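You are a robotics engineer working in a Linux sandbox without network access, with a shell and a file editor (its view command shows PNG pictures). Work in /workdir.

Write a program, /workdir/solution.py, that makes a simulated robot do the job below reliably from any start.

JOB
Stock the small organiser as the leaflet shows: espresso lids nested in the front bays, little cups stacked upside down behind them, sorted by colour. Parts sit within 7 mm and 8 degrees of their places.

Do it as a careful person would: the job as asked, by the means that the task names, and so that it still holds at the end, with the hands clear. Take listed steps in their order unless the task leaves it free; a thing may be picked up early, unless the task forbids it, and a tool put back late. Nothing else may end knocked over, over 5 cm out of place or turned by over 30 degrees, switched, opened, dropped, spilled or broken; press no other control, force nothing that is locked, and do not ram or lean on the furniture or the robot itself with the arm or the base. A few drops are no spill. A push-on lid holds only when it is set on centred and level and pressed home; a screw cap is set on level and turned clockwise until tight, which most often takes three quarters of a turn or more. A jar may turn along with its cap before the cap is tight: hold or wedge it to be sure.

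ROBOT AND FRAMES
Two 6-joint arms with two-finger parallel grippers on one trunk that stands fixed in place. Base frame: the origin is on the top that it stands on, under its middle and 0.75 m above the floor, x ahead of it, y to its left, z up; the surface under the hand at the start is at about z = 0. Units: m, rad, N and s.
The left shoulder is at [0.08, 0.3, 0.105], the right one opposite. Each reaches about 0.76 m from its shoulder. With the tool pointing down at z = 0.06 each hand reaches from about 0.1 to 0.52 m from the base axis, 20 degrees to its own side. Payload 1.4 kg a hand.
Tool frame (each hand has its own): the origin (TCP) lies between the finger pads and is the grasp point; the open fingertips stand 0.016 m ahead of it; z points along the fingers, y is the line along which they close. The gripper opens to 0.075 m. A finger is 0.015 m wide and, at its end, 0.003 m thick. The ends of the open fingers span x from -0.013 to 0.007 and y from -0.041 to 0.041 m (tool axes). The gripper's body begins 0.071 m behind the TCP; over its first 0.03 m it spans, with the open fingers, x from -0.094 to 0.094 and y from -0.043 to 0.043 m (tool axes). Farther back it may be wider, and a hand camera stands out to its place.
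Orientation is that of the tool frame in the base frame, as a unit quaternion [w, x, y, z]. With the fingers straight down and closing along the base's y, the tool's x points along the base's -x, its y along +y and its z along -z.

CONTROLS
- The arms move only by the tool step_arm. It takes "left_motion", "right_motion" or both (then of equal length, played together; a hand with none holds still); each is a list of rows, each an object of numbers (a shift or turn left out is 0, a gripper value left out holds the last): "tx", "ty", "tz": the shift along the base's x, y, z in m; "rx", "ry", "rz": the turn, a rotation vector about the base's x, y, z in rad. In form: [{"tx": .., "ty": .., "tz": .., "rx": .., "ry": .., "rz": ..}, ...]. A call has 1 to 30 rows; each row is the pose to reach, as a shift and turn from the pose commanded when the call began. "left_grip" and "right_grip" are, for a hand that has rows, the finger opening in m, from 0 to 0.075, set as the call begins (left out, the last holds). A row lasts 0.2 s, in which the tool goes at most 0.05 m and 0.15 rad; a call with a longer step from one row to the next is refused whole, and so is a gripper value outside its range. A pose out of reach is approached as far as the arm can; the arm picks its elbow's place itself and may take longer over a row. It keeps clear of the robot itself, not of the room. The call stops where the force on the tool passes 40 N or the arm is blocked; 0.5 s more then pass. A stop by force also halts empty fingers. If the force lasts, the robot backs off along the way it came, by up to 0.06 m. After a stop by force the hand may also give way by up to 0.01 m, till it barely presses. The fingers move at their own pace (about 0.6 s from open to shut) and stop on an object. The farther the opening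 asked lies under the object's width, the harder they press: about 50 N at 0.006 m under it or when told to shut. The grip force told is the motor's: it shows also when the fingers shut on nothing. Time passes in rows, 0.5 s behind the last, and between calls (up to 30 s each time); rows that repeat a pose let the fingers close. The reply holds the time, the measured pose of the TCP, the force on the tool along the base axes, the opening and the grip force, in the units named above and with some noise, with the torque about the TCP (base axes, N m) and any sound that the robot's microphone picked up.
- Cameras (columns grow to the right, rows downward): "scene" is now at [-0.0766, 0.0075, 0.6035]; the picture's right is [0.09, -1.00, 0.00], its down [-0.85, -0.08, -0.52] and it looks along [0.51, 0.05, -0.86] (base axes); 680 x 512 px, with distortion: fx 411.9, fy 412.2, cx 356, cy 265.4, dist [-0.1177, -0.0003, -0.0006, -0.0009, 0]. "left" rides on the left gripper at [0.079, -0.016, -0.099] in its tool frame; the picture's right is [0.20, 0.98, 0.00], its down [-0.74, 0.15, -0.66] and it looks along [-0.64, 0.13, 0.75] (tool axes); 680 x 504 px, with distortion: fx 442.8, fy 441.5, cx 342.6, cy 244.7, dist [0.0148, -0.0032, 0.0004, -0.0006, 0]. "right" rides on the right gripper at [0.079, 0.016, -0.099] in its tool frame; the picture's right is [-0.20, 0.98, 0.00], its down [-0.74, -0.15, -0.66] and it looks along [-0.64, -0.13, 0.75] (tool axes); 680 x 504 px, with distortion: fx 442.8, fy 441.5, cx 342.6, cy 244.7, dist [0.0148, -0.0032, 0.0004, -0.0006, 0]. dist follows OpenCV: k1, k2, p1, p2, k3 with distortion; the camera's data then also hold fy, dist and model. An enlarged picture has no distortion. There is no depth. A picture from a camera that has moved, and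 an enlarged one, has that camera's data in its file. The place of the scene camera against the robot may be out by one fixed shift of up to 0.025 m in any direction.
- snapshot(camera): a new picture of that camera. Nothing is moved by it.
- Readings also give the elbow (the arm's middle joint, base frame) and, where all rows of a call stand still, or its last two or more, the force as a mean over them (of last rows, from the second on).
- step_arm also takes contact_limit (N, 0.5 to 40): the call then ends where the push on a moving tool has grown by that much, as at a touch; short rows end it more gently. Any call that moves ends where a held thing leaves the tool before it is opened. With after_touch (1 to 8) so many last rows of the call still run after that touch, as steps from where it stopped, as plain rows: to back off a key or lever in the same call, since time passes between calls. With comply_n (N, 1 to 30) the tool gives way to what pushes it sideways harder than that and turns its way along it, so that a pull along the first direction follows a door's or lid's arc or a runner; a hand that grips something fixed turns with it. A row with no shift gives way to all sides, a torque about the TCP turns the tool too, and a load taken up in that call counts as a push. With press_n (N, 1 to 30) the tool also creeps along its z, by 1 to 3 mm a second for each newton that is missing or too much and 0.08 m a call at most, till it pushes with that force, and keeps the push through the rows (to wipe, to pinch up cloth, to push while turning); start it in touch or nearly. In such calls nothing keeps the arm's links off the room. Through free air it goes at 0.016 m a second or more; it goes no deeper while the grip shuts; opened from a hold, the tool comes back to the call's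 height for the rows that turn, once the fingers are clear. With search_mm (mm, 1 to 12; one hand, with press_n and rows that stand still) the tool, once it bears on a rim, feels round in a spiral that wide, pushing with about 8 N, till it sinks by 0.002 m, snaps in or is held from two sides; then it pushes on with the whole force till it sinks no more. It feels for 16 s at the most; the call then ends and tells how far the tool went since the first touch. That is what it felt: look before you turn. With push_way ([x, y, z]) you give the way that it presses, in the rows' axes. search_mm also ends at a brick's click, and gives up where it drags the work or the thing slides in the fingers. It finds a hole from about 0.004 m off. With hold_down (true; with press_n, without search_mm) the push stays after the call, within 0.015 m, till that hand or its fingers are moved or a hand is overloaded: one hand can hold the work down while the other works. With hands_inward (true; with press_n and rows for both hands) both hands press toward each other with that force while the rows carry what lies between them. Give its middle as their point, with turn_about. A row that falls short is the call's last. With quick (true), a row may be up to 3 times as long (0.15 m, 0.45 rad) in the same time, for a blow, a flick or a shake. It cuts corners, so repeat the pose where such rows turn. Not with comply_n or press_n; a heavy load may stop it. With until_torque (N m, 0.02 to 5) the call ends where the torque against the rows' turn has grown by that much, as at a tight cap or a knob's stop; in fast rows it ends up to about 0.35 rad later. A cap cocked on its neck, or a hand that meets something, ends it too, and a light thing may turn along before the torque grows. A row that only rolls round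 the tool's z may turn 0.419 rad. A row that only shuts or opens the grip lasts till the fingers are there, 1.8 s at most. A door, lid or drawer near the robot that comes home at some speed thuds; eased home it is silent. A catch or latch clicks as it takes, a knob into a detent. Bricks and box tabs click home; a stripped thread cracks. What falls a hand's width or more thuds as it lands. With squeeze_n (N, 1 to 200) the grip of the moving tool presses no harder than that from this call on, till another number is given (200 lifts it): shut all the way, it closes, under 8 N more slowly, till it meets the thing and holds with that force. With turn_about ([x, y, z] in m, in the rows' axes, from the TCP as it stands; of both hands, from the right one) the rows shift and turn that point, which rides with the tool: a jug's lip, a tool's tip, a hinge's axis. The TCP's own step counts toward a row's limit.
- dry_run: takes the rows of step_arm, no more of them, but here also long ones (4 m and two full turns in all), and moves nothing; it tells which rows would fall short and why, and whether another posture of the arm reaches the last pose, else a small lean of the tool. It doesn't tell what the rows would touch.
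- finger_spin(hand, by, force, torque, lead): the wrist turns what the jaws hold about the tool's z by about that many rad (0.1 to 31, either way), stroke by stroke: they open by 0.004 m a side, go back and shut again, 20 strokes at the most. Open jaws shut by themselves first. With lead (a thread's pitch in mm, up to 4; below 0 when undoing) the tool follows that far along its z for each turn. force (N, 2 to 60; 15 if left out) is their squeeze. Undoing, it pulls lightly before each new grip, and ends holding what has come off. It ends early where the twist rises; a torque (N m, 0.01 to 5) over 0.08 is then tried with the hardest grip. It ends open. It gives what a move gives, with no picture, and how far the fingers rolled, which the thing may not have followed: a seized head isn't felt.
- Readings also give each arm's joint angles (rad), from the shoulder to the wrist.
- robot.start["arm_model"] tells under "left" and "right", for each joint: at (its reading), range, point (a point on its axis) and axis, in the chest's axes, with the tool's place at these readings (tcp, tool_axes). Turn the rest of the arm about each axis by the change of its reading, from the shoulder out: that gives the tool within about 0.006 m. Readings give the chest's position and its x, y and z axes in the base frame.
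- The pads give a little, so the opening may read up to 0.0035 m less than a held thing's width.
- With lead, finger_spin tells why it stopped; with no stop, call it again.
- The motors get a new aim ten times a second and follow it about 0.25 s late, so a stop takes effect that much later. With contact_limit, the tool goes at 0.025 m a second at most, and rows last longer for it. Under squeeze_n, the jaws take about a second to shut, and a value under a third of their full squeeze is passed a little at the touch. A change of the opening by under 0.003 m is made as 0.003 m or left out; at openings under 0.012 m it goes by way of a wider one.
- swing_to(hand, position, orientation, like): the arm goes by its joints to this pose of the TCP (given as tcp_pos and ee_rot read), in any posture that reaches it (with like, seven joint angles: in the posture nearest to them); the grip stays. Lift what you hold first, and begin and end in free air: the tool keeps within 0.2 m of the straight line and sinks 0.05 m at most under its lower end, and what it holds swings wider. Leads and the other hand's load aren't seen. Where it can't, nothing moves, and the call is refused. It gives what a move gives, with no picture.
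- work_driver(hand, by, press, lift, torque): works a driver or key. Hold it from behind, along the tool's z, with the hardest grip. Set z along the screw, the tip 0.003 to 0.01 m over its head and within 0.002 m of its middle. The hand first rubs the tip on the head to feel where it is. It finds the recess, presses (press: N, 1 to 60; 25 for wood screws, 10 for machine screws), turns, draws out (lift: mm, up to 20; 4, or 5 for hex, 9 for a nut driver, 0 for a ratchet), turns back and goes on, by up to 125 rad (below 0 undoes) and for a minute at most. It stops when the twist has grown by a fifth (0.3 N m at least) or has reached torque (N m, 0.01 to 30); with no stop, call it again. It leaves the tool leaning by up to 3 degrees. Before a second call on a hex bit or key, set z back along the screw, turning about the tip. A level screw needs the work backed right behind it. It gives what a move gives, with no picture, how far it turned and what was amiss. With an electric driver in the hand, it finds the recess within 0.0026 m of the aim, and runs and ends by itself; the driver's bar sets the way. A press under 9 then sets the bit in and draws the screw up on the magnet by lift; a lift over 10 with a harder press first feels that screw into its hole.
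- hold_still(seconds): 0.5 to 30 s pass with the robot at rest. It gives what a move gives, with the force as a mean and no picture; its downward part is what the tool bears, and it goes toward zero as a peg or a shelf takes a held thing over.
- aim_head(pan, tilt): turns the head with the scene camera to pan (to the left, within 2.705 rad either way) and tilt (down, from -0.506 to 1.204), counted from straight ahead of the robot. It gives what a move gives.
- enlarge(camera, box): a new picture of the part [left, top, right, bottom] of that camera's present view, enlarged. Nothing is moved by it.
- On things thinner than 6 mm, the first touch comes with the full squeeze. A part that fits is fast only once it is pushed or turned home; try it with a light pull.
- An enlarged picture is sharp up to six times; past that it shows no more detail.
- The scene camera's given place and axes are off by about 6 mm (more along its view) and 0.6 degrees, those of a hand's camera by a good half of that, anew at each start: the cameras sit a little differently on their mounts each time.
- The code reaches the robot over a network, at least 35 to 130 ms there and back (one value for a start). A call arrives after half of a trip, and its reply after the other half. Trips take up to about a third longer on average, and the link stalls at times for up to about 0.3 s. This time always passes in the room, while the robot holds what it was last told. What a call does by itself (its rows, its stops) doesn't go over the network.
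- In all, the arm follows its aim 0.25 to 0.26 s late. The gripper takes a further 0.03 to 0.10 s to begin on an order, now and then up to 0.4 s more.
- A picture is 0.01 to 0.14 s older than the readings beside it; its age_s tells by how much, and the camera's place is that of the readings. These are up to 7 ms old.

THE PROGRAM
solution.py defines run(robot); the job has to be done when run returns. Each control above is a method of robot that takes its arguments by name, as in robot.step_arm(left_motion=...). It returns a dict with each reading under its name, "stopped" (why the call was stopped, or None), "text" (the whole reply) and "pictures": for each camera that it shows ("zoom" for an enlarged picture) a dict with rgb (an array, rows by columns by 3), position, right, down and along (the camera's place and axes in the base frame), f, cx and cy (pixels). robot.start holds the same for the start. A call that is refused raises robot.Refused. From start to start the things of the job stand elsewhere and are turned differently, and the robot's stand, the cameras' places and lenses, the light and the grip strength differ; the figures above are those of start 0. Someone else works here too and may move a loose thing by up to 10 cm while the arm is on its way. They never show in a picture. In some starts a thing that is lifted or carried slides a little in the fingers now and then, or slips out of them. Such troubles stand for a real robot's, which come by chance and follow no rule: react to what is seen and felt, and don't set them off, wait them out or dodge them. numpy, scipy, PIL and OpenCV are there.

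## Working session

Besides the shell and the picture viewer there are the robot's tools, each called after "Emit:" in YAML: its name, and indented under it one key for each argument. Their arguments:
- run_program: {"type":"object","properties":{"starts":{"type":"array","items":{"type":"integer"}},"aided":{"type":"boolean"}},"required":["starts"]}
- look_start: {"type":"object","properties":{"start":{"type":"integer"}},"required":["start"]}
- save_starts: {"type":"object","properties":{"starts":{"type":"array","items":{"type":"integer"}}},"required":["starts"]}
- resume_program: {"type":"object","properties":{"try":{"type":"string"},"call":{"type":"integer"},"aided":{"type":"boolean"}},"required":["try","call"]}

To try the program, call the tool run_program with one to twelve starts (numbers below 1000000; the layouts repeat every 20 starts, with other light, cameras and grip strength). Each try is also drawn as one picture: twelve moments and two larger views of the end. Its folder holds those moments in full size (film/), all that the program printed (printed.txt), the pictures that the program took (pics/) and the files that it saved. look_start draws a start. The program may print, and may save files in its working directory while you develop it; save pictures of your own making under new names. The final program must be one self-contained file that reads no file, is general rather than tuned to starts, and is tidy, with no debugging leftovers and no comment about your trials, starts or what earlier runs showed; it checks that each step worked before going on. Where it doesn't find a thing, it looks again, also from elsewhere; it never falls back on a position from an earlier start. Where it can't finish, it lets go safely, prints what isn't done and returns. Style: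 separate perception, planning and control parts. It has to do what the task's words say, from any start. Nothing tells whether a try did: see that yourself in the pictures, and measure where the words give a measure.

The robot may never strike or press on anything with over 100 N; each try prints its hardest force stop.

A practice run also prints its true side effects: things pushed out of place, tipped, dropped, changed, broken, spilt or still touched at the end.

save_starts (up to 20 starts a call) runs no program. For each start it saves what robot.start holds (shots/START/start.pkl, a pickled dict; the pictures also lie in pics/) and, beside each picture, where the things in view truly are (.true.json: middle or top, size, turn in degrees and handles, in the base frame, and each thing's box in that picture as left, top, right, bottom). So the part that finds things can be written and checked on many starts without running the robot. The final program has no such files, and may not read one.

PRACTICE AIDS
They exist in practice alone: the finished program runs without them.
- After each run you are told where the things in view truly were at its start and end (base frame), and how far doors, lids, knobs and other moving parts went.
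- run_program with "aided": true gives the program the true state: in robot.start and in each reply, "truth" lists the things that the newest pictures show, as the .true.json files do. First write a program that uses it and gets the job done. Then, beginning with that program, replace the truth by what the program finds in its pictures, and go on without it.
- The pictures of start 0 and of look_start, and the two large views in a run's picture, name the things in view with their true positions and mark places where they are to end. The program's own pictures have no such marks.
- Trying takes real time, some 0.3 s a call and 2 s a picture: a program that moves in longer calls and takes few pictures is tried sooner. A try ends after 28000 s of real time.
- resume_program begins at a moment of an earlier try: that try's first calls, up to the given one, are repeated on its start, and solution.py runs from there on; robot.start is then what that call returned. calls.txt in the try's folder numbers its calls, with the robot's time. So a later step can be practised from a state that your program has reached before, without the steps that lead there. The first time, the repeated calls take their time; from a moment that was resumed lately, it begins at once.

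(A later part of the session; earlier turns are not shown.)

```bash
cd /workdir; cat src/a_base.py src/b_shapes.py
```

```text
"""Stocks the small organiser with espresso cups and lids as its leaflet shows.

Perception fits the outlines of known shapes to the edges in the pictures.
Planning chooses the hand, the grasp and the way for each part.
Control moves the arms, and the job at the end of the file ties the three together.
"""
import itertools
from dataclasses import dataclass

import cv2
import numpy as np
from scipy import ndimage
from scipy.spatial.transform import Rotation

MM = 0.001
DEG = np.pi / 180
UP = np.array([0.0, 0.0, 1.0])
HANDS = ("left", "right")


# =============================================================================
# Poses (4 x 4 matrices)
# =============================================================================

def make_pose(position=(0, 0, 0), rotation=None):
    pose = np.eye(4)
    pose[:3, 3] = position
    if rotation is not None:
        pose[:3, :3] = rotation
    return pose


def turn(vector):
    return cv2.Rodrigues(np.asarray(vector, float))[0]


def turn_vector(rotation):
    return Rotation.from_matrix(rotation).as_rotvec()


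def upright(position, yaw=0.0):
    return make_pose(position, turn(yaw * UP))


def inverse(pose):
    return make_pose(-pose[:3, :3].T @ pose[:3, 3], pose[:3, :3].T)


def apply(pose, points):
    """Points carried by a pose; with a stack of poses, one result for each."""
    points = np.asarray(points, float)
    if pose.ndim == 3 and points.ndim == 2:
        return points @ pose[:, :3, :3].transpose(0, 2, 1) + pose[:, None, :3, 3]
    return points @ np.swapaxes(pose[..., :3, :3], -1, -2) + pose[..., :3, 3]


def moved(pose, step):
    """The pose shifted by step[:3] and turned about its own origin by step[3:]."""
    return make_pose(pose[:3, 3] + step[:3], turn(step[3:]) @ pose[:3, :3])


def shifted(pose, shift):
    return make_pose(pose[:3, 3] + shift, pose[:3, :3])


def spun(pose, angle):
    """The pose turned about its own z."""
    return pose @ upright((0, 0, 0), angle)


def difference(goal, pose):
    """The step that moves pose to goal."""
    return np.r_[goal[:3, 3] - pose[:3, 3], turn_vector(goal[:3, :3] @ pose[:3, :3].T)]


def yaw_of(pose):
    return np.arctan2(pose[1, 0] - pose[0, 1], pose[0, 0] + pose[1, 1])


def angle_between(a, b):
    return np.arctan2(np.linalg.norm(np.cross(a, b)), np.dot(a, b))


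def wrap(angle, period=2 * np.pi):
    return (angle + period / 2) % period - period / 2


def ring(radius, height, angles):
    return np.c_[radius * np.cos(angles), radius * np.sin(angles), np.full(len(angles), height)]


# =============================================================================
# Shapes of the things (each has its origin in the middle of its foot)
# =============================================================================

def sample_lines(lines, pitch):
    """Evenly spaced points on straight lines, with the lines' directions."""
    points, tangents = [], []
    for a, b in lines:
        a, b = np.asarray(a, float), np.asarray(b, float)
        length = np.linalg.norm(b - a)
        count = max(int(length / pitch), 1)
        points.append(a + np.outer((np.arange(count) + 0.5) / count, b - a))
        tangents.append(np.tile((b - a) / length, (count, 1)))
    return np.vstack(points), np.vstack(tangents)


@dataclass(frozen=True)
class RoundShape:
    """A hollow thing like a cut cone that stands on the short, slightly wider rim of its mouth."""
    name: str
    radius: float        # of the rim
    rim_height: float
    cone_radius: float   # of the cone where it leaves the rim
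    top_radius: float
    height: float
    face_radius: float   # of the crease that runs round the top face
    pitch: float         # from one to the next in a stack
    play: float          # how far beside the one below it still drops into place
    period: float        # the turn after which it looks the same again

    def outline(self, eye):
        """The edges to be seen from eye: points and their directions."""
        facing, distance = np.arctan2(eye[1], eye[0]), np.hypot(eye[0], eye[1]) + 1e-9
        slope = (self.cone_radius - self.top_radius) / (self.height - self.rim_height)
        flank = np.arccos(np.clip((self.top_radius - slope * (eye[2] - self.height)) / distance, -1, 1))
        skirt = np.arccos(np.clip(self.radius / distance, -1, 1))
        angles = wrap(np.linspace(0, 2 * np.pi, 96, endpoint=False) + 0.01)
        side = np.abs(angles)
        if eye[2] > 0:
            arcs = [(self.radius, 0.0, angles[side < skirt]),
                    (self.radius, self.rim_height, angles[(side > skirt) & (side < flank)]),
                    (self.top_radius, self.height, angles[side > flank]),
                    (self.face_radius, self.height, angles[side < flank][::2])]
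        else:
            floor = ring(self.face_radius, self.height, facing + angles)
            at_mouth = floor + (eye - floor) * self.height / (self.height - eye[2])
            arcs = [(self.radius, 0.0, angles),
                    (self.radius, self.rim_height, angles[(side > flank) & (side < skirt)]),
                    (self.top_radius, self.height, angles[side < flank]),
                    (self.face_radius, self.height, angles[np.linalg.norm(at_mouth, axis=1) < self.cone_radius][::2])]
        points = [ring(r, z, facing + a) for r, z, a in arcs]
        tangents = [ring(1, 0, facing + a + np.pi / 2) for _, _, a in arcs]
        if 0.1 * np.pi < flank < 0.9 * np.pi:
            ends = np.array([facing - flank, facing + flank])
            lines = zip(ring(self.cone_radius, self.rim_height, ends), ring(self.top_radius, self.height, ends))
            flanks = sample_lines(lines, 2.5 * MM)
            points.append(flanks[0])
            tangents.append(flanks[1])
        return np.vstack(points), np.vstack(tangents)

    def hull(self):
        angles = np.linspace(0, 2 * np.pi, 24, endpoint=False)
        return np.vstack([ring(self.radius, 0, angles), ring(self.radius, self.rim_height, angles),
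                          ring(self.top_radius, self.height, angles)])

    def distance(self, points):
        """About how far points lie outside it."""
        x, y, z = np.moveaxis(points, -1, 0)
        radius = np.interp(z, (0, self.height), (self.radius, self.top_radius))
        return np.maximum.reduce([np.hypot(x, y) - radius, z - self.height, -z])


@dataclass(frozen=True)
class SqueezedShape:
    """A round shape that a grip has put out of shape by the matrix warp."""
    whole: RoundShape
    warp: np.ndarray

    def outline(self, eye):
        points, tangents = self.whole.outline(np.linalg.solve(self.warp, eye))
        return points @ self.warp.T, tangents @ self.warp.T


@dataclass(frozen=True)
class CrownShape:
    """What shows of a round shape that stands in a bay."""
    whole: RoundShape

    def outline(self, eye):
        points, tangents = self.whole.outline(eye)
        upper = points[:, 2] > 7.4 * MM
        return points[upper], tangents[upper]


@dataclass(frozen=True)
class OrganiserShape:
    """The organiser: x runs from its low front to its high back, y to the left."""
    half_depth: float = 78.3 * MM
    half_width: float = 100.5 * MM
    foot: float = 2.5 * MM
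    front_height: float = 35.1 * MM
    height: float = 66.1 * MM
    knee: float = 19.7 * MM
    notch_height: float = 18.9 * MM
    notch_from: float = 28.1 * MM
    notch_to: float = 71.8 * MM
    wall: float = 3.0 * MM
    cross_height: float = 48.0 * MM    # of the wall between the front and the back bays
    middle_drop: float = 3.0 * MM      # of the wall between the left and the right bays, below the sides

    def outline(self, eye):
        a, b, low, high = self.half_depth, self.half_width, self.front_height, self.height
        inner = b - self.wall
        lines = [((x, -inner, high), (x, inner, high)) for x in (a, a - self.wall)]
        front = [(0, low), (self.notch_from, low), (self.notch_from, self.notch_height),
                 (self.notch_to, self.notch_height), (self.notch_to, low), (inner, low)]
        for s in (-1, 1):
            edges = [[(-a, s * y, z) for y, z in front]]
            edges += [[(-a, s * y, low), (self.knee, s * y, high), (a, s * y, high)] for y in (b, inner)]
            half = s * self.wall / 2
            edges += [[(x, half, z - self.middle_drop) for x, z in ((-a, low), (self.knee, high), (a, high))],
                      [(half, y, self.cross_height) for y in (-inner, inner)]]
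            for edge in edges:
                lines += zip(edge, edge[1:])
            if s * eye[1] > b + 0.02:
                lines.append(((-a, s * b, self.foot), (a, s * b, self.foot)))
            if s * eye[1] > b or eye[0] > a:
                lines.append(((a, s * b, self.foot), (a, s * b, high)))
            if eye[0] < -a:
                lines += [((-a, s * y, self.foot), (-a, s * y, low)) for y in (b, inner)]
        if eye[0] < -a - 0.02:
            lines.append(((-a, -b, self.foot), (-a, b, self.foot)))
        return sample_lines(lines, 3 * MM)

    def hull(self):
        a, b = self.half_depth, self.half_width
        side = [(-a, 0), (a, 0), (a, self.height), (self.knee, self.height), (-a, self.front_height)]
        return np.array([(x, y, z) for x, z in side for y in (-b, b)])

    def distance(self, points):
        """About how far points lie outside it, if it were solid."""
        x, y, z = np.moveaxis(points, -1, 0)
        top = np.interp(x, (-self.half_depth, self.knee), (self.front_height, self.height))
        return np.maximum.reduce([np.abs(x) - self.half_depth, np.abs(y) - self.half_width, z - top])


@dataclass(frozen=True)
class BigOrganiserShape(OrganiserShape):
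    """The big organiser, which is only in the way. Tall cups stand in its back bays."""
    half_depth: float = 145 * MM
    half_width: float = 127 * MM
    front_height: float = 54 * MM
    height: float = 136 * MM
    knee: float = 36 * MM
    cups: tuple = ((91 * MM, -70 * MM), (91 * MM, 70 * MM))
    cup_radius: float = 45 * MM
    cup_top: float = 240 * MM

    def outline(self, eye):
        a, b, near = self.half_depth, self.half_width, np.copysign(self.half_width, eye[1])
        edges = [[(-a, y, self.front_height), (self.knee, y, self.height), (a, y, self.height)] for y in (-b, b)]
        edges += [[(-a, near, self.front_height), (-a, near, self.foot), (a, near, self.foot), (a, near, self.height)],
                  [(-a, -b, self.foot), (-a, b, self.foot)]]
        return sample_lines([line for edge in edges for line in zip(edge, edge[1:])], 5 * MM)

    def cup_hulls(self):
        angles = np.linspace(0, 2 * np.pi, 12, endpoint=False)
        return [np.vstack([ring(self.cup_radius, z, angles) for z in (self.height, self.cup_top)]) + (x, y, 0)
                for x, y in self.cups]

    def distance(self, points):
        to_axes = np.linalg.norm(points[..., None, :2] - self.cups, axis=-1).min(-1)
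        return np.minimum(super().distance(points), np.maximum(to_axes - self.cup_radius, points[..., 2] - self.cup_top))


@dataclass(frozen=True)
class BoardShape:
    """The board with the leaflet on it, which leans back along x."""
    half_width: float = 211 * MM
    length: float = 305 * MM
    lean: float = 30 * DEG
    plan_view: tuple = (-194 * MM, -53 * MM, 4 * MM, 119 * MM)    # the leaflet's dark square

    def _corners(self, right, left, low, high):
        return np.array([(up * np.sin(self.lean), y, up * np.cos(self.lean))
                         for y, up in ((right, low), (left, low), (left, high), (right, high))])

    def outline(self, eye):
        frames = self.hull(), self._corners(*self.plan_view)
        return sample_lines([line for frame in frames for line in zip(frame, np.roll(frame, 1, 0))], 7 * MM)

    def hull(self):
        return self._corners(-self.half_width, self.half_width, 0, self.length)

    def distance(self, points):
        x, y, z = np.moveaxis(points, -1, 0)
        return np.maximum(np.abs(y) - self.half_width, z * np.sin(self.lean) - x * np.cos(self.lean))


@dataclass(frozen=True)
class FingersShape:
    """The two fingers in the tool frame, at an opening of gap."""
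    gap: float

    # One finger's outline as its hand camera sees it (mm; y counts outward from the pad).
    EDGES = (((6.2, 2.5, 13.5), (6.4, 7.0, -13.0)), ((6.4, 7.0, -13.0), (6.7, 12.3, -26.2)),
             ((-6.0, 0, 15.1), (-23.0, 0, -5.0)), ((-23.0, 0, -5.0), (-34.7, 0, -30.0)),
             ((5.0, 0, 15.3), (-6.0, 0, 15.1)), ((5.0, 0, 15.3), (5.0, 1.2, 15.3)))
    # Two convex pieces that hold the finger.
    PIECES = (((7, 0, 16), (7, 2.6, 16), (-6, 0, 16), (-6, 2.6, 16), (7, 7, -13), (7, 0, -13), (-23, 0, -5),
               (-27, 0, -13), (-20, 7, -13)),
              ((7, 7, -13), (7, 0, -13), (-27, 0, -13), (-20, 7, -13), (8, 0, -60), (8, 25, -60),
               (-48, 0, -60), (-48, 25, -60), (-35, 0, -30)))

    def _both(self, points):
        points = np.array(points) * MM + (0, self.gap / 2, 0)
        return [points, points * (1, -1, 1)]

    def outline(self, eye):
        return sample_lines(np.vstack(self._both(self.EDGES)), 2 * MM)

    def hulls(self):
        rail = np.array(list(itertools.product((22, -50), (-75, 75), (-68, -90)))) * MM
        return [hull for piece in self.PIECES for hull in self._both(piece)] + [rail]


LID = RoundShape("lid", *np.array([32.5, 4.0, 31.3, 27.2, 14.8, 26.0, 5.5, 1.0]) * MM, period=2 * np.pi)
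CUP = RoundShape("cup", *np.array([30.9, 2.2, 30.4, 22.5, 62.0, 22.1, 12.0, 3.0]) * MM, period=np.pi)
ORGANISER = OrganiserShape()
BIG_ORGANISER = BigOrganiserShape()
BOARD = BoardShape()


# The marks by which a part's turn is told: the lid's sip hole, and the cup's print
# (degrees round the axis and mm above the rim; it repeats after half a turn).
SIP_HOLE_AT = 19.8 * MM
SIP_HOLE_HALF_SIZE = (4.8 * MM, 2.3 * MM)
CUP_PATCH = ((127, 8), (165, 8), (165, 24), (127, 24))
CUP_SPRIG = (((78, 49), (99, 42), (82, 44)), ((47, 36), (70, 43), (64, 37)), ((73, 36), (98, 28), (80, 29)),
             ((47, 22), (69, 29), (63, 23)), ((72, 22), (97, 14), (79, 15)), ((47, 8), (70, 16), (64, 9)),
             ((73, 55), (77, 45), (77, 39), (66, 10), (77, 39), (77, 45)))


@dataclass(frozen=True)
class Bay:
    """One step of the leaflet: so many parts of one shape and colour, stacked at a place in the organiser."""
    shape: RoundShape
    colour: str
    count: int
    floor: tuple    # its middle

    def seat(self, level):
        return make_pose(self.floor + level * self.shape.pitch * UP)

    def own(self, parts):
        return [part for part in parts if part.shape is self.shape and part.colour == self.colour]

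    def __str__(self):
        return f"{self.colour} {self.shape.name}s"


ALLOWED_SHIFT, ALLOWED_TURN = 7 * MM, 8 * DEG
BAY_HALF_SIZE = np.array([36.8, 48.0]) * MM
LEAFLET = (Bay(CUP, "white", 2, (38.3 * MM, 49.5 * MM, 28 * MM)), Bay(CUP, "brown", 2, (38.3 * MM, -49.5 * MM, 28 * MM)),
           Bay(LID, "black", 4, (-38.3 * MM, -49.5 * MM, 6 * MM)), Bay(LID, "white", 3, (-38.3 * MM, 49.5 * MM, 6 * MM)))
```

```bash
cd /workdir; cat src/c_edges.py src/d_parts.py
```

```text
# =============================================================================
# Perception: pictures, and outlines fitted to their edges
# =============================================================================

class View:
    """A picture with its lens and the pose of its camera."""

    def __init__(self, picture, pose=None):
        self.rgb = np.asarray(picture["rgb"], np.float32)
        self.height, self.width = self.rgb.shape[:2]
        self.focal = np.array([picture["f"], picture.get("fy", picture["f"])])
        self.centre = np.array([picture["cx"], picture["cy"]])
        self.bend = picture["dist"][0] if "dist" in picture else 0.0
        if pose is None:
            axes = np.c_[picture["right"], picture["down"], picture["along"]]
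            pose = make_pose(picture["position"], Rotation.from_matrix(axes).as_matrix())
        self.pose = pose
        self.smooth = cv2.GaussianBlur(self.rgb, (0, 0), 1.0)
        self.open = np.zeros((self.height, self.width), np.uint8)
        self.open[3:-3, 3:-3] = 1
        self._edge_maps = {}

    @property
    def eye(self):
        return self.pose[:3, 3]

    def project(self, points):
        local = (np.asarray(points) - self.eye) @ self.pose[:3, :3]
        flat = local[..., :2] / np.maximum(local[..., 2:], 0.005)
        square = np.minimum((flat ** 2).sum(-1, keepdims=True), 2.0)
        return flat * (1 + self.bend * square) * self.focal + self.centre

    def pixel_size(self, point):
        """Metres to a pixel at this point."""
        return max((point - self.eye) @ self.pose[:3, 2], 0.03) / self.focal[0]

    def silhouette(self, points, margin):
        """A mask of the pixels behind the convex hull of these points."""
        depth, mask = (points - self.eye) @ self.pose[:3, 2] - 0.02, np.zeros_like(self.open)
        front, behind = depth > 0, depth <= 0
        if not front.any():
            return mask > 0
        shares = depth[front, None] / (depth[front, None] - depth[behind])
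        cut = points[front, None] + shares[..., None] * (points[behind] - points[front, None])
        pixels = self.project(np.vstack([points[front], cut.reshape(-1, 3)]))
        hull = cv2.convexHull(np.clip(pixels, -20000, 20000).astype(np.int32))
        cv2.fillConvexPoly(mask, hull, 1)
        return cv2.polylines(mask, [hull], True, 1, 2 * margin) > 0

    def cover(self, points, margin=4):
        self.open[self.silhouette(points, margin)] = 0

    def shows(self, pixels):
        u = np.clip(np.rint(pixels[..., 0]), 0, self.width - 1).astype(int)
        v = np.clip(np.rint(pixels[..., 1]), 0, self.height - 1).astype(int)
        return self.open[v, u] > 0

    def read(self, pixels, image=None):
        """Interpolates the image at a grid (rows x columns x 2) of pixels."""
        image = self.smooth if image is None else image
        return cv2.remap(image, pixels.astype(np.float32), None, cv2.INTER_LINEAR,
                         borderMode=cv2.BORDER_REPLICATE)

    def edge_map(self, blur):
        """Edge strength and doubled edge angle as a vector in each pixel, widened by blur."""
        if blur not in self._edge_maps:
            gx = cv2.Sobel(self.smooth, cv2.CV_32F, 1, 0, scale=1 / 8)
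            gy = cv2.Sobel(self.smooth, cv2.CV_32F, 0, 1, scale=1 / 8)
            xx, yy, xy = (gx * gx).mean(2), (gy * gy).mean(2), (gx * gy).mean(2)
            field = np.dstack([xx - yy, 2 * xy]) / (xx + yy + 3.0 ** 2)[..., None]
            self._edge_maps[blur] = cv2.GaussianBlur(field * self.open[..., None], (0, 0), blur)
        return self._edge_maps[blur]


def outline_in(view, shape, pose):
    """The shape's outline as this view would show it: points, their pixels and pixel normals."""
    points, tangents = shape.outline(apply(inverse(pose), view.eye))
    points, tangents = apply(pose, points), tangents @ pose[:3, :3].T
    pixels = view.project(points)
    along = view.project(points + 1e-4 * tangents) - pixels
    along /= np.linalg.norm(along, axis=1, keepdims=True) + 1e-12
    return points, pixels, np.c_[along[:, 1], -along[:, 0]]


def edges_across(view, pixels, normals, reach):
    """The edges met along each normal within reach pixels: their offsets and strengths (0 to 1)."""
    steps = np.arange(-reach - 2, reach + 3)
    tangents = np.c_[-normals[:, 1], normals[:, 0]]
    line = pixels[:, None] + steps[None, :, None] * normals[:, None]
    sides = [view.read(line + s * tangents[:, None]) for s in (-3, -1, 1, 3)]
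    profile = sum(sides) / 4
    slope = np.sqrt(((profile[:, 2:] - profile[:, :-2]) ** 2).mean(2)) / 2
    lengthwise = np.sqrt(((sides[3] - sides[0]) ** 2).mean(2))[:, 2:-2] / 6
    before, middle, after = slope[:, :-2], slope[:, 1:-1], slope[:, 2:]
    peak = (middle > before) & (middle >= after) & view.shows(line[:, 2:-2])
    offsets = steps[2:-2] + np.where(peak, 0.5 * (before - after) / np.minimum(
        before - 2 * middle + after, -1e-6), 0)
    strength = middle ** 2 / (middle ** 2 + 2.0 ** 2 + 4 * lengthwise ** 2)
    return offsets, strength * peak


@dataclass
class Fit:
    pose: np.ndarray
    support: float      # how well edges back the part of the outline that is in view, 0 to 1
    seen: float         # the share of the outline that is in view
    spread: np.ndarray  # covariance of the pose

    @property
    def merit(self):
        return self.support * self.seen ** 0.5


def belief(shift, tilt, yaw=None, height=None):
    """The covariance of a pose, from its standard deviations."""
    yaw = tilt if yaw is None else yaw
    height = shift if height is None else height
    return np.diag(np.array([shift, shift, height, tilt, tilt, yaw]) ** 2)


def fit_outline(view, shape, pose, spread, start=None, widths=(5, 3, 2, 1.3, 1.0, 0.8)):
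    """Draws the outline onto the nearest edges, from a prior pose with the given covariance."""
    prior, pose = pose, pose if start is None else start
    stiffness = np.linalg.inv(spread)
    for width in widths:
        points, pixels, normals = outline_in(view, shape, pose)
        shown = view.shows(pixels)
        if shown.sum() < 12:
            return Fit(prior, 0.0, 0.0, spread)
        points, pixels, normals = points[shown], pixels[shown], normals[shown]
        offsets, strength = edges_across(view, pixels, normals, int(3 * width) + 1)
        push = np.stack([((view.project(points + 1e-4 * axis) - pixels) * normals).sum(1) / 1e-4
                         for axis in np.eye(3)], 1)
        jacobian = np.c_[push, np.cross(points - pose[:3, 3], push)]
        step, to_prior = np.zeros(6), difference(prior, pose)
        for _ in range(5):
            nearness = strength * np.exp(-0.5 * ((offsets - (jacobian @ step)[:, None]) / width) ** 2)
            total = nearness.sum(1) + 1e-9
            weight = total / (total + 0.2) / (2 * width) ** 2
            aim = (nearness * offsets).sum(1) / total
            information = jacobian.T @ (jacobian * weight[:, None]) + stiffness
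            step = np.linalg.solve(information, jacobian.T @ (weight * aim) + stiffness @ to_prior)
        pose = moved(pose, step)
    nearness = strength * np.exp(-0.5 * ((offsets - (jacobian @ step)[:, None]) / 1.2) ** 2)
    return Fit(pose, float(nearness.max(1).mean()), float(shown.mean()), np.linalg.inv(information))


def score_shifts(view, shape, pose, shifts, blur, count=90):
    """How well the picture's edges follow the outline at each of many shifts of the pose."""
    points, _, normals = outline_in(view, shape, pose)
    chosen = np.linspace(0, len(points) - 1, min(count, len(points))).astype(int)
    points, normals = points[chosen], normals[chosen]
    doubled = np.c_[normals[:, 0] ** 2 - normals[:, 1] ** 2, 2 * normals[:, 0] * normals[:, 1]]
    pixels = view.project(points[None] + shifts[:, None])
    agreement = (view.read(pixels, view.edge_map(blur)) * doubled).sum(2)
    shown = view.shows(pixels)
    return (agreement * shown).sum(1) / np.sqrt(len(points) * np.maximum(shown.sum(1), 1))


def likely_fits(view, shape, pose, spread, reach, depth=0.0, turns=((0, 0, 0),), tries=4):
    """Fits within reach across the line of sight and within depth along it, starting from these turns."""
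    sight = pose[:3, 3] - view.eye
    sight /= np.linalg.norm(sight)
    across = np.cross(sight, view.pose[:3, 0])
    across /= np.linalg.norm(across)
    pitch = max(4 * view.pixel_size(pose[:3, 3]), reach / 20)
    flat = pitch * np.arange(-int(reach / pitch), int(reach / pitch) + 1)
    deep = np.linspace(-depth, depth, 2 * int(np.ceil(depth / 0.008)) + 1)
    grid = np.stack(np.meshgrid(flat, flat, deep, indexing="ij"), -1)
    shifts = grid @ np.array([across, np.cross(sight, across), sight])
    starts = []
    for vector in turns:
        turned = pose @ make_pose(rotation=turn(vector))
        scores = score_shifts(view, shape, turned, shifts.reshape(-1, 3), 3).reshape(grid.shape[:3])
        peaks = scores >= ndimage.maximum_filter(scores, (3, 3, 1))
        starts += [(s, turned, shift) for s, shift in zip(scores[peaks], shifts[peaks])]
    starts.sort(key=lambda start: -start[0])
    return [fit_outline(view, shape, pose, spread, shifted(turned, shift)) for _, turned, shift in starts[:tries]]


def fits_near(view, shape, pose, spread, reach):
    """The likely fits within reach of pose, and that from pose itself."""
    return [*likely_fits(view, shape, pose, spread, reach, 8 * MM, tries=6), fit_outline(view, shape, pose, spread)]


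def search_outline(*arguments, **options):
    """The best of the likely fits."""
    return max(likely_fits(*arguments, **options), key=lambda fit: fit.merit)


# =============================================================================
# Perception: colours and marks of the parts
# =============================================================================

def colours_at(view, pose, points, normals=None):
    """The colours at a grid of points of a thing, and where the view really shows them."""
    points = apply(pose, points)
    pixels = view.project(points)
    shown = view.shows(pixels)
    if normals is not None:
        sight = view.eye - points
        facing = (sight * (normals @ pose[:3, :3].T)).sum(-1) / np.linalg.norm(sight, axis=-1)
        shown &= facing > 0.25
    return view.read(pixels, view.rgb), shown


def cone_grid(shape, angles, heights):
    """Points and normals on the slanted wall, a row for each height."""
    radii = np.interp(heights, (shape.rim_height, shape.height), (shape.cone_radius, shape.top_radius))
    slope = (shape.cone_radius - shape.top_radius) / (shape.height - shape.rim_height)
    points = np.array([ring(r, z, angles) for r, z in zip(radii, heights)])
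    return points, np.broadcast_to(ring(1, slope, angles) / np.hypot(1, slope), points.shape)


def colour_of(view, shape, pose):
    """'white', 'black' or 'brown', judged against the table round the part."""
    angles = np.linspace(0, 2 * np.pi, 48, endpoint=False)
    own, own_shown = colours_at(view, pose, *cone_grid(shape, angles, shape.height * np.linspace(0.45, 0.85, 5)))
    around, around_shown = colours_at(view, pose, np.array([ring(r, 0, angles) for r in (0.042, 0.048, 0.054)]))
    if own_shown.sum() < 10 or around_shown.sum() < 10:
        return None
    own, around = np.median(own[own_shown], 0) + 3, around[around_shown] + 3
    table = np.median(around[around.sum(1) >= np.percentile(around.sum(1), 60)], 0)
    relative = own / table
    if shape is CUP:
        return "brown" if relative[0] > 1.6 * relative[2] else "white" if relative.mean() > 0.28 else None
    return "white" if relative.mean() > 0.36 else "black"


def peak_of(scores, period):
    """The angle of the best of evenly spaced scores, its score, and the best score well away from it."""
    best, count = int(np.argmax(scores)), len(scores)
    apart = np.abs(wrap((np.arange(count) - best) * period / count, period)) > 25 * DEG
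    return best * period / count, scores[best], scores[apart].max()


def sip_hole_turn(view, pose):
    """The turn about a lid's axis that brings its sip hole onto its -x axis, or None.

    The hole shows whatever is behind it, so it is told by its oval edge. Edges are complex numbers of doubled angle.
    """
    angles, radii = np.arange(360) * DEG, np.arange(15.0, 24.1, 0.5) * MM
    colours, shown = colours_at(view, pose, np.array([ring(r, LID.height, angles + np.pi) for r in radii]))
    level = ndimage.gaussian_filter(np.log(colours + 12), (0.7, 1.0, 0), mode=("nearest", "wrap", "nearest"))
    slope = (np.roll(level, -1, 1) - np.roll(level, 1, 1)) / (2 * DEG * SIP_HOLE_AT)
    slope = MM * (slope + 1j * np.gradient(level, radii, axis=0))
    edges = shown * (slope ** 2).mean(2) / ((np.abs(slope) ** 2).mean(2) + 0.08 ** 2)
    half_length, half_width = SIP_HOLE_HALF_SIZE
    along, scores = wrap(angles)[None] * SIP_HOLE_AT / half_length, []
    for centre in SIP_HOLE_AT + np.linspace(-0.8, 0.8, 5) * MM:
        outward = (radii[:, None] - centre) / half_width
        size, normal = np.hypot(along, outward), along / half_length + 1j * outward / half_width + 1e-6
        weight = (size > 0.5) * np.exp(-0.5 * ((size - 1) * size / np.abs(normal) / (0.35 * MM)) ** 2)
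        oval = weight * (normal / np.abs(normal)) ** 2 / weight.sum()
        scores.append(slide(edges.real, oval.real) + slide(edges.imag, oval.imag))
    angle, best, rival = peak_of(np.max(scores, 0), 2 * np.pi)
    return angle if best > 0.45 and best > 1.4 * rival else None


def slide(values, pattern):
    """The sum of values under a pattern, for each circular shift of the pattern along the rows."""
    spectrum = np.fft.rfft(values.astype(float), axis=1) * np.fft.rfft(pattern.astype(float), axis=1).conj()
    return np.fft.irfft(spectrum.sum(0), values.shape[1])


def fine_detail(image, shown):
    """What is left of an unrolled wall where it is shown, without its shading and its grain."""
    near, far = (ndimage.gaussian_filter(image * shown, s, mode=("nearest", "wrap")) / np.maximum(
        ndimage.gaussian_filter(1.0 * shown, s, mode=("nearest", "wrap")), 1e-3) for s in ((0.7, 1.2), (5, 8)))
    return (near - far) * shown


def print_turn(view, pose, colour):
    """The turn about a cup's axis that brings its print where the leaflet has it, or None.

    The print is also looked for a little higher and lower, as its slanted leaves would make a turn of that.
    """
    lowest, rises = 4, range(-2, 5)
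    colours, shown = colours_at(view, pose, *cone_grid(CUP, np.arange(360) * DEG, np.arange(lowest, 58) * MM))
    level = np.log(colours + 8)
    patch, sprig = np.zeros((2, *shown.shape), np.uint8)
    for half in (0, 180):
        for image, outlines in ((patch, [CUP_PATCH]), (sprig, CUP_SPRIG)):
            for outline in outlines:
                cv2.fillPoly(image, [np.array(outline) + (half, -lowest)], 1)
    scores, power, energy = 0, 0, 0
    for image, pattern in ((level[..., 2] - level[..., 0], patch * (0.8 if colour == "white" else 0.6)),
                           (-level.mean(2), sprig * (1.0 if colour == "white" else 0.6))):
        seen, wanted = fine_detail(image, shown), fine_detail(pattern, np.ones_like(shown))
        scores += np.array([slide(seen, np.roll(wanted, rise, 0)) for rise in rises])
        power += np.array([slide(shown, np.roll(wanted, rise, 0) ** 2) for rise in rises])
        energy += (seen ** 2).sum()
    scores = (scores / np.sqrt((power + 5) * (energy + 1e-6)))[:, :180]
    angle, best, rival = peak_of(scores[scores.max(1).argmax()], np.pi)
    return angle if best > 0.2 and best > 2 * rival else None


def mark_turn(view, shape, pose, colour):
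    """The turn about the part's axis that makes yaw 0 the leaflet's; None if its mark can't be seen."""
    angle = sip_hole_turn(view, pose) if shape is LID else print_turn(view, pose, colour)
    return None if angle is None else wrap(angle, shape.period)
```

```bash
cd /workdir; cat src/e_survey.py
```

```text
# =============================================================================
# Perception: the whole table in the scene camera
# =============================================================================

GRID_PITCH = 4 * MM
GRID_ORIGIN = np.array([-0.1, -0.64])
GRID = GRID_ORIGIN + GRID_PITCH * np.stack(np.meshgrid(np.arange(210), np.arange(320), indexing="ij"), -1)
TALLEST = 0.15


@dataclass(eq=False)
class Part:
    shape: RoundShape
    colour: str
    pose: np.ndarray            # its yaw is that of the part's mark, unless it has fallen
    fallen: bool = False        # it lies in some other way than standing on the table or on a stack
    doubt: np.ndarray = None    # how far off a fallen one may be, either way along the scene camera's sight

    @property
    def place(self):
        return self.pose[:3, 3]

    def deviation(self, pose):
        """How far it lies from this pose, in shares of what the job allows."""
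        relative = inverse(pose) @ self.pose
        angle = max(abs(wrap(yaw_of(relative), self.shape.period)), angle_between(relative[:3, 2], UP))
        return max(np.linalg.norm(relative[:3, 3]) / ALLOWED_SHIFT, angle / ALLOWED_TURN)

    def __str__(self):
        return f"{self.colour} {self.shape.name} at ({self.place[0]:.3f}, {self.place[1]:.3f})"


def flat_shifts(xs, ys, z=0.0):
    return np.stack(np.meshgrid(xs, ys, [z], indexing="ij"), -1).reshape(-1, 3)


def at_height(view, point, height):
    """Where the line of sight through the point has this height."""
    return view.eye + (point - view.eye) * (view.eye[2] - height) / (view.eye[2] - point[2])


def find_organiser(view):
    """The organiser anywhere before the robot, in a picture of the whole table."""
    starts = []
    for x, y, yaw in itertools.product((0.27, 0.41), (-0.2, 0.0, 0.2), np.arange(-30, 31, 5) * DEG):
        shifts = flat_shifts(np.arange(-0.07, 0.07, 0.005), np.arange(-0.1, 0.1, 0.005))
        scores = score_shifts(view, ORGANISER, upright((x, y, 0), yaw), shifts, 2.5)
        starts.append((scores.max(), upright((x, y, 0) + shifts[scores.argmax()], yaw)))
    starts.sort(key=lambda start: -start[0])
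    spread = belief(0.02, 0.7 * DEG, yaw=5 * DEG)
    return max((fit_outline(view, ORGANISER, pose, spread) for _, pose in starts[:6]), key=lambda fit: fit.merit)


def find_fixture(view, shape, known):
    """The pose of a large thing that stands square to the table, or None. It is first looked for where it was."""
    spread = belief(0.01, 0.3 * DEG, yaw=3 * DEG, height=1 * MM)
    if known is not None:
        fit = fit_outline(view, shape, known, spread)
        if fit.merit > 0.5:
            return fit.pose
    shifts, fits = flat_shifts(np.arange(0.3, 0.68, 0.004), np.arange(-0.3, 0.3, 0.004)), []
    for pose in (make_pose((0, y, 0)) for y in (-0.3, 0.3)):
        best = shifts[score_shifts(view, shape, pose, shifts, 2.5).argmax()]
        fits.append(fit_outline(view, shape, shifted(pose, best), spread))
    fit = max(fits, key=lambda fit: fit.merit)
    return fit.pose if fit.merit > 0.45 else known


def round_things(view):
    """Whatever looks like a lid or a cup standing on the table, the likeliest first: (shape, fit)."""
    tile, steps = 0.08, np.arange(-0.04, 0.04, 0.0025)
    xs, ys = 0.08 + tile * np.arange(8), -0.48 + tile * np.arange(13)
    shifts, spread, found = flat_shifts(steps, steps), belief(0.005, 0.3 * DEG, height=0.002), []
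    for shape in (LID, CUP):
        scores = np.block([[score_shifts(view, shape, make_pose((x, y, 0)), shifts, 1, 50).reshape(len(steps), -1)
                            for y in ys] for x in xs])
        peaks = np.argwhere((scores >= ndimage.maximum_filter(scores, 9)) & (scores > 0.15))
        for i, j in sorted(peaks, key=lambda peak: -scores[tuple(peak)])[:30]:
            pose = make_pose((xs[0] + steps[0] + 0.0025 * i, ys[0] + steps[0] + 0.0025 * j, 0))
            fit = fit_outline(view, shape, pose, spread, widths=(1.5, 1.0, 0.8))
            if fit.seen > 0.5 and fit.merit > 0.36:
                found.append((shape, fit))
    return sorted(found, key=lambda item: -item[1].merit)


class Change:
    """How much a picture of the table has changed before each of its points."""

    def __init__(self, before, now):
        self.view, self.floor = now, np.dstack([GRID, np.zeros(GRID.shape[:2])])
        old, new = (view.read(view.project(self.floor), np.log(view.smooth + 20)) for view in (before, now))
        shown = now.shows(now.project(self.floor)) & (np.abs(GRID[..., 1]) < 0.46)
        self.size = np.minimum(np.abs(new - old - np.median((new - old)[shown], 0)).mean(2) * shown, 0.12)

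    def spots(self):
        """The points where it has changed over a part's width, the likeliest first."""
        size = ndimage.gaussian_filter(self.size, 4)
        peaks = (size >= ndimage.maximum_filter(size, 15)) & (size > 0.045)
        return self.floor[peaks][np.argsort(-size[peaks])]

    def behind(self, hull):
        """The mean change where the picture shows this hull."""
        inside = self.view.read(self.view.project(self.floor), np.float32(self.view.silhouette(hull, 1)))
        return (self.size * inside).sum() / (inside.sum() + 1e-9)


def find_lying(view, shape, spot, ways, level, spread, tries):
    """The best fit of a part that lies before this spot with its lowest point about at level.

    ways tells how it may lie: the headings and tilts of its axis.
    """
    middle, steps, starts = shape.height / 2 * UP, np.arange(-0.033, 0.034, 0.003), []
    shifts = flat_shifts(steps, steps)
    for heading, tilt in ways:
        rotation = turn(heading * UP) @ turn((0, tilt, 0))
        height = level + ((middle - shape.hull()) @ rotation[2]).max()
        pose = make_pose(at_height(view, spot, height) - rotation @ middle, rotation)
        scores = score_shifts(view, shape, pose, shifts, 4, 60)
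        peaks = scores >= ndimage.maximum_filter(scores.reshape(len(steps), -1), 3).ravel()
        starts += [(score, pose, shift) for score, shift in zip(scores[peaks], shifts[peaks])]
    starts.sort(key=lambda start: -start[0])
    return max((fit_outline(view, shape, shifted(pose, shift), spread) for _, pose, shift in starts[:tries]),
               key=lambda fit: fit.merit)


def find_anyhow(view, shape, spot, table):
    """Fits of a part before this spot that rests on the table or on something known, each with its merit."""
    on_side = np.pi / 2 + np.arctan2(shape.radius - shape.top_radius, shape.height)
    at_rest = [(0, 0), (0, np.pi)] + [(heading * DEG, on_side) for heading in range(0, 360, 10) if shape is CUP]
    fit = find_lying(view, shape, spot, at_rest, 0.0, belief(0.01, 1 * DEG, yaw=8 * DEG, height=2 * MM), 12)
    yield fit, fit.merit
    anyhow = list(zip(np.arange(200) * 137.5 * DEG, np.arccos(np.linspace(1, -1, 200))))
    for level in (0.0, 0.025, 0.05, 0.075):
        if table.to_things(at_height(view, spot, level + 0.015)[None]) < (0.04 if level else 0.06):
            fit = find_lying(view, shape, spot, anyhow, level, belief(0.01, 10 * DEG, height=4 * MM + level / 10), 30)
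            if table.to_things(apply(fit.pose, shape.hull())) < 10 * MM:
                yield fit, fit.merit - 0.06


def measure_in_bay(view, part, anyhow=False):
    """The part as the view shows it near its pose, or None. With anyhow it may lie anywhere in the bay."""
    shape, reach = part.shape, 25 * MM if anyhow else 10 * MM
    crown, tilt = CrownShape(shape), 2 * DEG if shape is LID else 1 * DEG
    slants = np.vstack([np.zeros(3), ring(14 * DEG, 0, np.arange(6) * np.pi / 3)])
    level = search_outline(view, crown, part.pose, belief(0.4 * reach, tilt, height=1 * MM), reach)
    aslant = search_outline(view, crown, part.pose, belief(0.6 * reach, 8 * DEG, height=3 * MM), reach,
                            turns=slants, tries=8)
    fit = aslant if aslant.support > level.support + 0.09 else level
    angle = mark_turn(view, shape, fit.pose, part.colour) if fit.support > 0.48 else None
    log('bay', fit=fit, err=difference(fit.pose, part.pose), mark=angle, part=str(part), anyhow=anyhow)  #DEV
    if fit.support <= 0.48 or anyhow and angle is None:
        return None
    pose = spun(fit.pose, angle or 0.0)
    if angle_between(pose[:3, 2], UP) < 7 * DEG:
        pose = upright(apply(pose, shape.height * UP) - shape.height * UP, yaw_of(pose))
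    return Part(shape, part.colour, pose)


def clutter_heights(view, organiser, known):
    """How high something unknown may stand on each grid cell, where the view shows no table, mat or known hull."""
    level = np.log(cv2.GaussianBlur(view.rgb, (0, 0), 1.5) + 6)
    sample = view.project(apply(organiser, flat_shifts(np.linspace(-0.18, -0.11, 8), np.linspace(-0.1, 0.1, 12))))
    relative = level - np.median(view.read(sample[None], level)[0], 0)
    slope = np.hypot(*np.gradient(level.mean(2)))
    table = (relative.mean(2) > -1.0) & (relative[..., 0] - relative[..., 2] < 0.3) & (slope < 0.035)
    mat = (relative[..., 0] - relative[..., 1] > 0.3) & (relative[..., 0] > -1.8)
    labels, count = ndimage.label(ndimage.binary_opening(table, np.ones((3, 3))))
    large = np.flatnonzero(np.bincount(labels.ravel(), minlength=count + 1) > 2500)
    bare = np.isin(labels, large[large > 0]) | ndimage.binary_opening(mat, np.ones((3, 3)))
    for hull in known:
        bare |= view.silhouette(hull, 5)
    taken = ndimage.binary_opening(~bare, np.ones((8, 8))).astype(np.float32)
    heights, standing = np.zeros(GRID.shape[:2]), np.ones(GRID.shape[:2], bool)
    for z in np.arange(0, TALLEST + 0.001, 0.01):
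        standing &= view.read(view.project(np.dstack([GRID, np.full(GRID.shape[:2], z)])), taken) > 0.5
        heights[standing] = z
    return heights


class Table:
    """What is known of the things on the table."""

    def __init__(self):
        self.organiser = None
        self.fixtures = {BOARD: None, BIG_ORGANISER: None}
        self.loose = []      # parts that are not known to be in their places, be they in a bay
        self.fallen = []
        self.carried = []
        self.stocked = {bay: [] for bay in LEAFLET}
        self.clutter = None

    def lacking(self, bay):
        return bay.count - len(self.stocked[bay])

    def lost(self):
        """The bays for which too few parts are known."""
        return [bay for bay in LEAFLET if len(bay.own(self.loose + self.fallen + self.carried)) < self.lacking(bay)]

    def next_seat(self, bay):
        return self.organiser @ bay.seat(len(self.stocked[bay]))

    def next_aim(self, bay):
        """The next seat, but near enough to the stack as it stands for a part to drop into place."""
        seat, stack = self.next_seat(bay), self.stocked[bay]
        aside = (stack[-1].place - seat[:3, 3]) * (1, 1, 0) if stack else np.zeros(3)
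        return shifted(seat, aside * (1 - bay.shape.play / max(np.linalg.norm(aside), bay.shape.play)))

    def bay_at(self, place):
        local = apply(inverse(self.organiser), place) * (1, 1, 0)
        if ORGANISER.distance(local) > 0:
            return None
        return min(LEAFLET, key=lambda bay: np.linalg.norm((local - bay.floor)[:2]))

    def loose_in(self, bay):
        """The loose parts in this bay; with None, those outside the organiser."""
        return [part for part in self.loose if self.bay_at(part.place) is bay]

    def in_bays(self, bays=LEAFLET):
        return [part for bay in bays if bay is not None for part in self.stocked[bay] + self.loose_in(bay)]

    def parts(self):
        return self.loose_in(None) + self.in_bays() + self.fallen

    def move_organiser(self, pose):
        for part in self.in_bays():
            part.pose = pose @ inverse(self.organiser) @ part.pose
        self.organiser = pose

    def things(self, without=()):
        """The shape and pose of the known things, the organiser and some parts aside."""
        fixtures = [(shape, pose) for shape, pose in self.fixtures.items() if pose is not None]
        return fixtures + [(part.shape, part.pose) for part in self.parts() if part not in without]

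    def to_things(self, points):
        """How near these points come to anything known."""
        return min(shape.distance(apply(inverse(pose), points)).min()
                   for shape, pose in [(ORGANISER, self.organiser), *self.things()])

    def hulls(self):
        hulls = [apply(pose, shape.hull()) for shape, pose in [(ORGANISER, self.organiser), *self.things()]]
        big = self.fixtures[BIG_ORGANISER]
        return hulls if big is None else hulls + [apply(big, hull) for hull in BIG_ORGANISER.cup_hulls()]

    def hulls_before(self, part, eye):
        """The hulls of the things that may hide the part from this eye."""
        probes = np.array([part.place, part.place + 0.01 * (eye - part.place) * (1, 1, 0)]) + 5 * MM * UP
        hulls, others = [], self.things([part, *self.in_bays([self.bay_at(part.place)])])
        for shape, pose in [(ORGANISER, self.organiser), *others]:
            here, nearer = shape.distance(apply(inverse(pose), probes))
            if 0 < nearer < here:
                hulls.append(apply(pose, shape.hull()))
        return hulls

    def is_free(self, place):
        """Whether a part that isn't known yet could stand here, outside the organiser."""
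        outside = np.abs(apply(inverse(self.organiser), place)[:2]) - (ORGANISER.half_depth, ORGANISER.half_width)
        apart = [np.linalg.norm(part.place - place) for part in self.loose + self.fallen]
        return outside.max() > 0.02 and min(apart, default=1.0) > 0.052

    def hides(self, point, eye):
        """Whether a known part stands between the eye and this point."""
        ray = point + np.outer(np.arange(0.015, 0.2, 0.005), (eye - point) / np.linalg.norm(eye - point))
        return any(part.shape.distance(apply(inverse(part.pose), ray)).min() < 0 for part in self.parts())

    def knows(self, shape, pose):
        """Whether a known part lies about like this."""
        return any(part.shape is shape and np.linalg.norm((part.place - pose[:3, 3]) * (1, 1, 0.5)) < 12 * MM
                   and angle_between(part.pose[:3, 2], pose[:3, 2]) < 25 * DEG for part in self.parts())


class Surveyor:
    """Keeps the table up to date with the scene camera. The arms must be out of its sight."""
    AIMS = ((0.0, 0.95), (-0.45, 0.95), (0.45, 0.95), (0.0, 1.2))

    def __init__(self, robot, table):
        self.robot, self.table = robot, table
        self.aim = None
        self.before = None    # the last picture of the table in which no part was amiss
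        self.lift, self.twist = 0.0, np.eye(3)    # by which the camera's given pose is put right

    def _view(self, picture):
        view = View(picture)
        view.pose = make_pose(view.eye + self.lift * UP, view.pose[:3, :3] @ self.twist)
        return view

    def wide(self, aim):
        if aim != self.aim:
            self.robot.aim_head(pan=aim[0], tilt=aim[1])
            self.aim = aim
        return self._view(self.robot.snapshot(camera="scene")["pictures"]["scene"])

    def enlarged(self, wide, points):
        """A new, enlarged picture of where these points lie in the wide view."""
        pixels, whole = wide.project(points), np.array([wide.width, wide.height])
        size = whole * np.clip(((np.ptp(pixels, axis=0) + 24) / whole).max(), 1 / 5, 1)
        corner = np.clip((pixels.min(0) + pixels.max(0) - size) / 2, 0, whole - size)
        box = [int(value) for value in (*corner, *(corner + size))]
        return self._view(self.robot.enlarge(camera="scene", box=box)["pictures"]["zoom"])

    def survey(self):
        """Returns whether the organiser was found."""
        for aim in self.AIMS:
            wide = self.wide(aim)
            if self._track_organiser(wide):
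                break
        else:
            return False
        if aim != self.AIMS[0]:
            wide = self.wide(self.AIMS[0])
        self._look_over(wide)
        return True

    def _look_over(self, wide):
        table, close = self.table, self._close_up(wide)
        table.fixtures = {shape: find_fixture(wide, shape, pose) for shape, pose in table.fixtures.items()}
        inside = [measure_in_bay(close, part) for bay in LEAFLET for part in table.loose_in(bay)]
        table.loose = [part for part in table.loose_in(None) if self._still_there(wide, part)] + list(filter(None, inside))
        table.fallen = []
        if table.lost() and self.before is not None:
            self._look_for_fallen(wide)
        self._discover(self._cover(wide))
        for aim in self.AIMS[1:]:
            if table.lost():
                self._discover(self._cover(self.wide(aim)))
        for bay in LEAFLET:
            if not table.loose_in(bay) and not table.fallen:
                self._check_stack(close, bay)
        if not table.lost() and not table.fallen:
            self.before = wide
        table.clutter = clutter_heights(wide, table.organiser, table.hulls())

    def _cover(self, view):
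        view.cover(apply(self.table.organiser, ORGANISER.hull()), 2)
        for part in self.table.in_bays():
            view.cover(apply(part.pose, part.shape.hull()), 3)
        return view

    def _track_organiser(self, wide):
        known = self.table.organiser
        if known is not None:
            fit = fit_outline(wide, ORGANISER, known, belief(4 * MM, 0.05 * DEG, yaw=2 * DEG, height=0.2 * MM))
            step = difference(fit.pose, known)
            if fit.merit > 0.4 and np.linalg.norm(step[:3]) < 2 * MM and abs(step[5]) < 1 * DEG:
                return True
        fit = find_organiser(wide)
        if fit.merit < 0.35:
            return False
        close = self.enlarged(wide, apply(fit.pose, ORGANISER.hull()))
        tilt = 0.7 * DEG if known is None else 0.1 * DEG
        fit = search_outline(close, ORGANISER, upright(fit.pose[:3, 3], yaw_of(fit.pose)),
                             belief(0.015, tilt, yaw=2 * DEG), 6 * MM, 8 * MM)
        if fit.merit < 0.4:
            return False
        if known is None:
            level = upright((0, 0, 0), yaw_of(fit.pose))[:3, :3] @ fit.pose[:3, :3].T
            place = close.eye + level @ (fit.pose[:3, 3] - close.eye)
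            self.lift, self.twist = -place[2], close.pose[:3, :3].T @ level @ close.pose[:3, :3]
            wide.pose = make_pose(wide.eye + self.lift * UP, wide.pose[:3, :3] @ self.twist)
            self.table.organiser = upright(place * (1, 1, 0), yaw_of(fit.pose))
        else:
            self.table.move_organiser(upright(at_height(close, fit.pose[:3, 3], 0), yaw_of(fit.pose)))
        return True

    def _close_up(self, wide):
        """An enlarged view of the bays, with its pose set so that it shows the organiser where the table has it."""
        organiser = self.table.organiser
        box = np.vstack([ORGANISER.hull(), *(apply(bay.seat(bay.count - 1), bay.shape.hull()) for bay in LEAFLET)])
        close = self.enlarged(wide, apply(organiser, box))
        fit = search_outline(close, ORGANISER, organiser, belief(3 * MM, 0.05 * DEG, 1.5 * DEG, 0.2 * MM), 4 * MM)
        log('insp', fit=fit, err=difference(fit.pose, organiser))  #DEV
        close.pose = organiser @ inverse(fit.pose) @ close.pose
        return close

    def _check_stack(self, close, bay):
        """If the stack's top is not as it was, a lost part has fallen on it, or else it counts as loose again."""
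        table, stack = self.table, self.table.stocked[bay]
        top = measure_in_bay(close, stack[-1]) if stack else None
        if top: log('top', bay=str(bay), dev=round(top.deviation(stack[-1].pose), 2))  #DEV
        if top and np.linalg.norm(top.place - stack[-1].place) < 1.2 * MM and top.deviation(stack[-1].pose) < 0.5:
            return
        for kind in table.lost():
            if kind.shape is bay.shape or not stack:
                fallen = measure_in_bay(close, Part(kind.shape, kind.colour, table.next_seat(bay)), anyhow=True)
                if fallen:
                    table.loose.append(fallen)
                    return
        if stack:
            stack.pop()
            table.loose += [top] if top else []

    def _still_there(self, wide, part):
        fit = fit_outline(wide, part.shape, part.pose, belief(3 * MM, 0.3 * DEG, height=1 * MM), widths=(1.5, 1.0, 0.8))
        return fit.merit > 0.36 and np.linalg.norm(fit.pose[:3, 3] - part.place) < 4 * MM

    def _look_for_fallen(self, wide):
        """Adds the lost parts that lie where the picture has changed."""
        change, found = Change(self.before, wide), []
        for spot in change.spots()[:6]:
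            close = self.enlarged(wide, at_height(wide, spot, 0.02) + ring(0.075, 0, np.arange(8) * np.pi / 4))
            fits = [(merit - 4 * max(0.09 - change.behind(apply(fit.pose, shape.hull())), 0), close, shape, fit)
                    for shape in (LID, CUP) for fit, merit in find_anyhow(close, shape, spot, self.table)
                    if not self.table.hides(apply(fit.pose, shape.height / 2 * UP), close.eye)]
            found += sorted(fits, key=lambda item: item[0])[-1:]
        for merit, close, shape, fit in sorted(found, key=lambda item: -item[0]):
            log('fallen', fit=fit, merit=round(merit, 2), shape=shape.name, at=apply(fit.pose, shape.height / 2 * UP) / MM, tilt=round(np.arccos(fit.pose[2, 2]) / DEG), low=round(apply(fit.pose, shape.hull())[:, 2].min() / MM))  #DEV
            if merit > 0.48:
                self._admit_anyhow(close, shape, fit)

    def _admit_anyhow(self, view, shape, fit):
        table, pose, hull = self.table, fit.pose, apply(fit.pose, shape.hull())
        lowest, kinds = hull[hull[:, 2].argmin()], [bay for bay in table.lost() if bay.shape is shape]
        on_table = lowest[2] < 12 * MM and table.bay_at(lowest) is None
        if on_table:
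            pose = shifted(pose, at_height(view, lowest, 0) - lowest)
        if on_table and angle_between(pose[:3, 2], UP) < 7 * DEG:
            self._admit(view, shape, fit)
        elif kinds and not table.knows(shape, pose):
            doubt = np.zeros(3) if on_table else lowest - at_height(view, lowest, lowest[2] + 15 * MM)
            table.fallen.append(Part(shape, kinds[0].colour, pose, fallen=True, doubt=doubt))

    def _discover(self, wide):
        """Adds the parts that the wide view hints at and an enlarged one bears out."""
        hints = [(shape, fit.pose) for shape, fit in round_things(wide)] if self.table.lost() else []
        for _ in range(8):
            hints = [hint for hint in hints if self.table.is_free(hint[1][:3, 3])]
            if not hints or not self.table.lost():
                return
            near = [np.linalg.norm(pose[:3, 3] - hints[0][1][:3, 3]) < 0.15 for _, pose in hints]
            group = list(itertools.compress(hints, near))
            hints = list(itertools.compress(hints, np.logical_not(near)))
            close = self.enlarged(wide, np.vstack([apply(pose, shape.hull()) for shape, pose in group]))
            spread = belief(5 * MM, 0.3 * DEG, height=3 * MM)
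            fits = [(shape, search_outline(close, shape, pose, spread, 6 * MM, tries=2)) for shape, pose in group]
            for shape, fit in sorted(fits, key=lambda item: -item[1].merit):
                self._admit(close, shape, fit)

    def _admit(self, view, shape, fit):
        place, colour = at_height(view, fit.pose[:3, 3], 0), colour_of(view, shape, fit.pose)
        if fit.merit > 0.42 and colour and self.table.is_free(place):
            angle = mark_turn(view, shape, fit.pose, colour)
            if angle is not None or fit.merit > 0.6:
                yaw = yaw_of(fit.pose) + (angle or 0.0)
                self.table.loose.append(Part(shape, colour, upright(place, yaw)))
```

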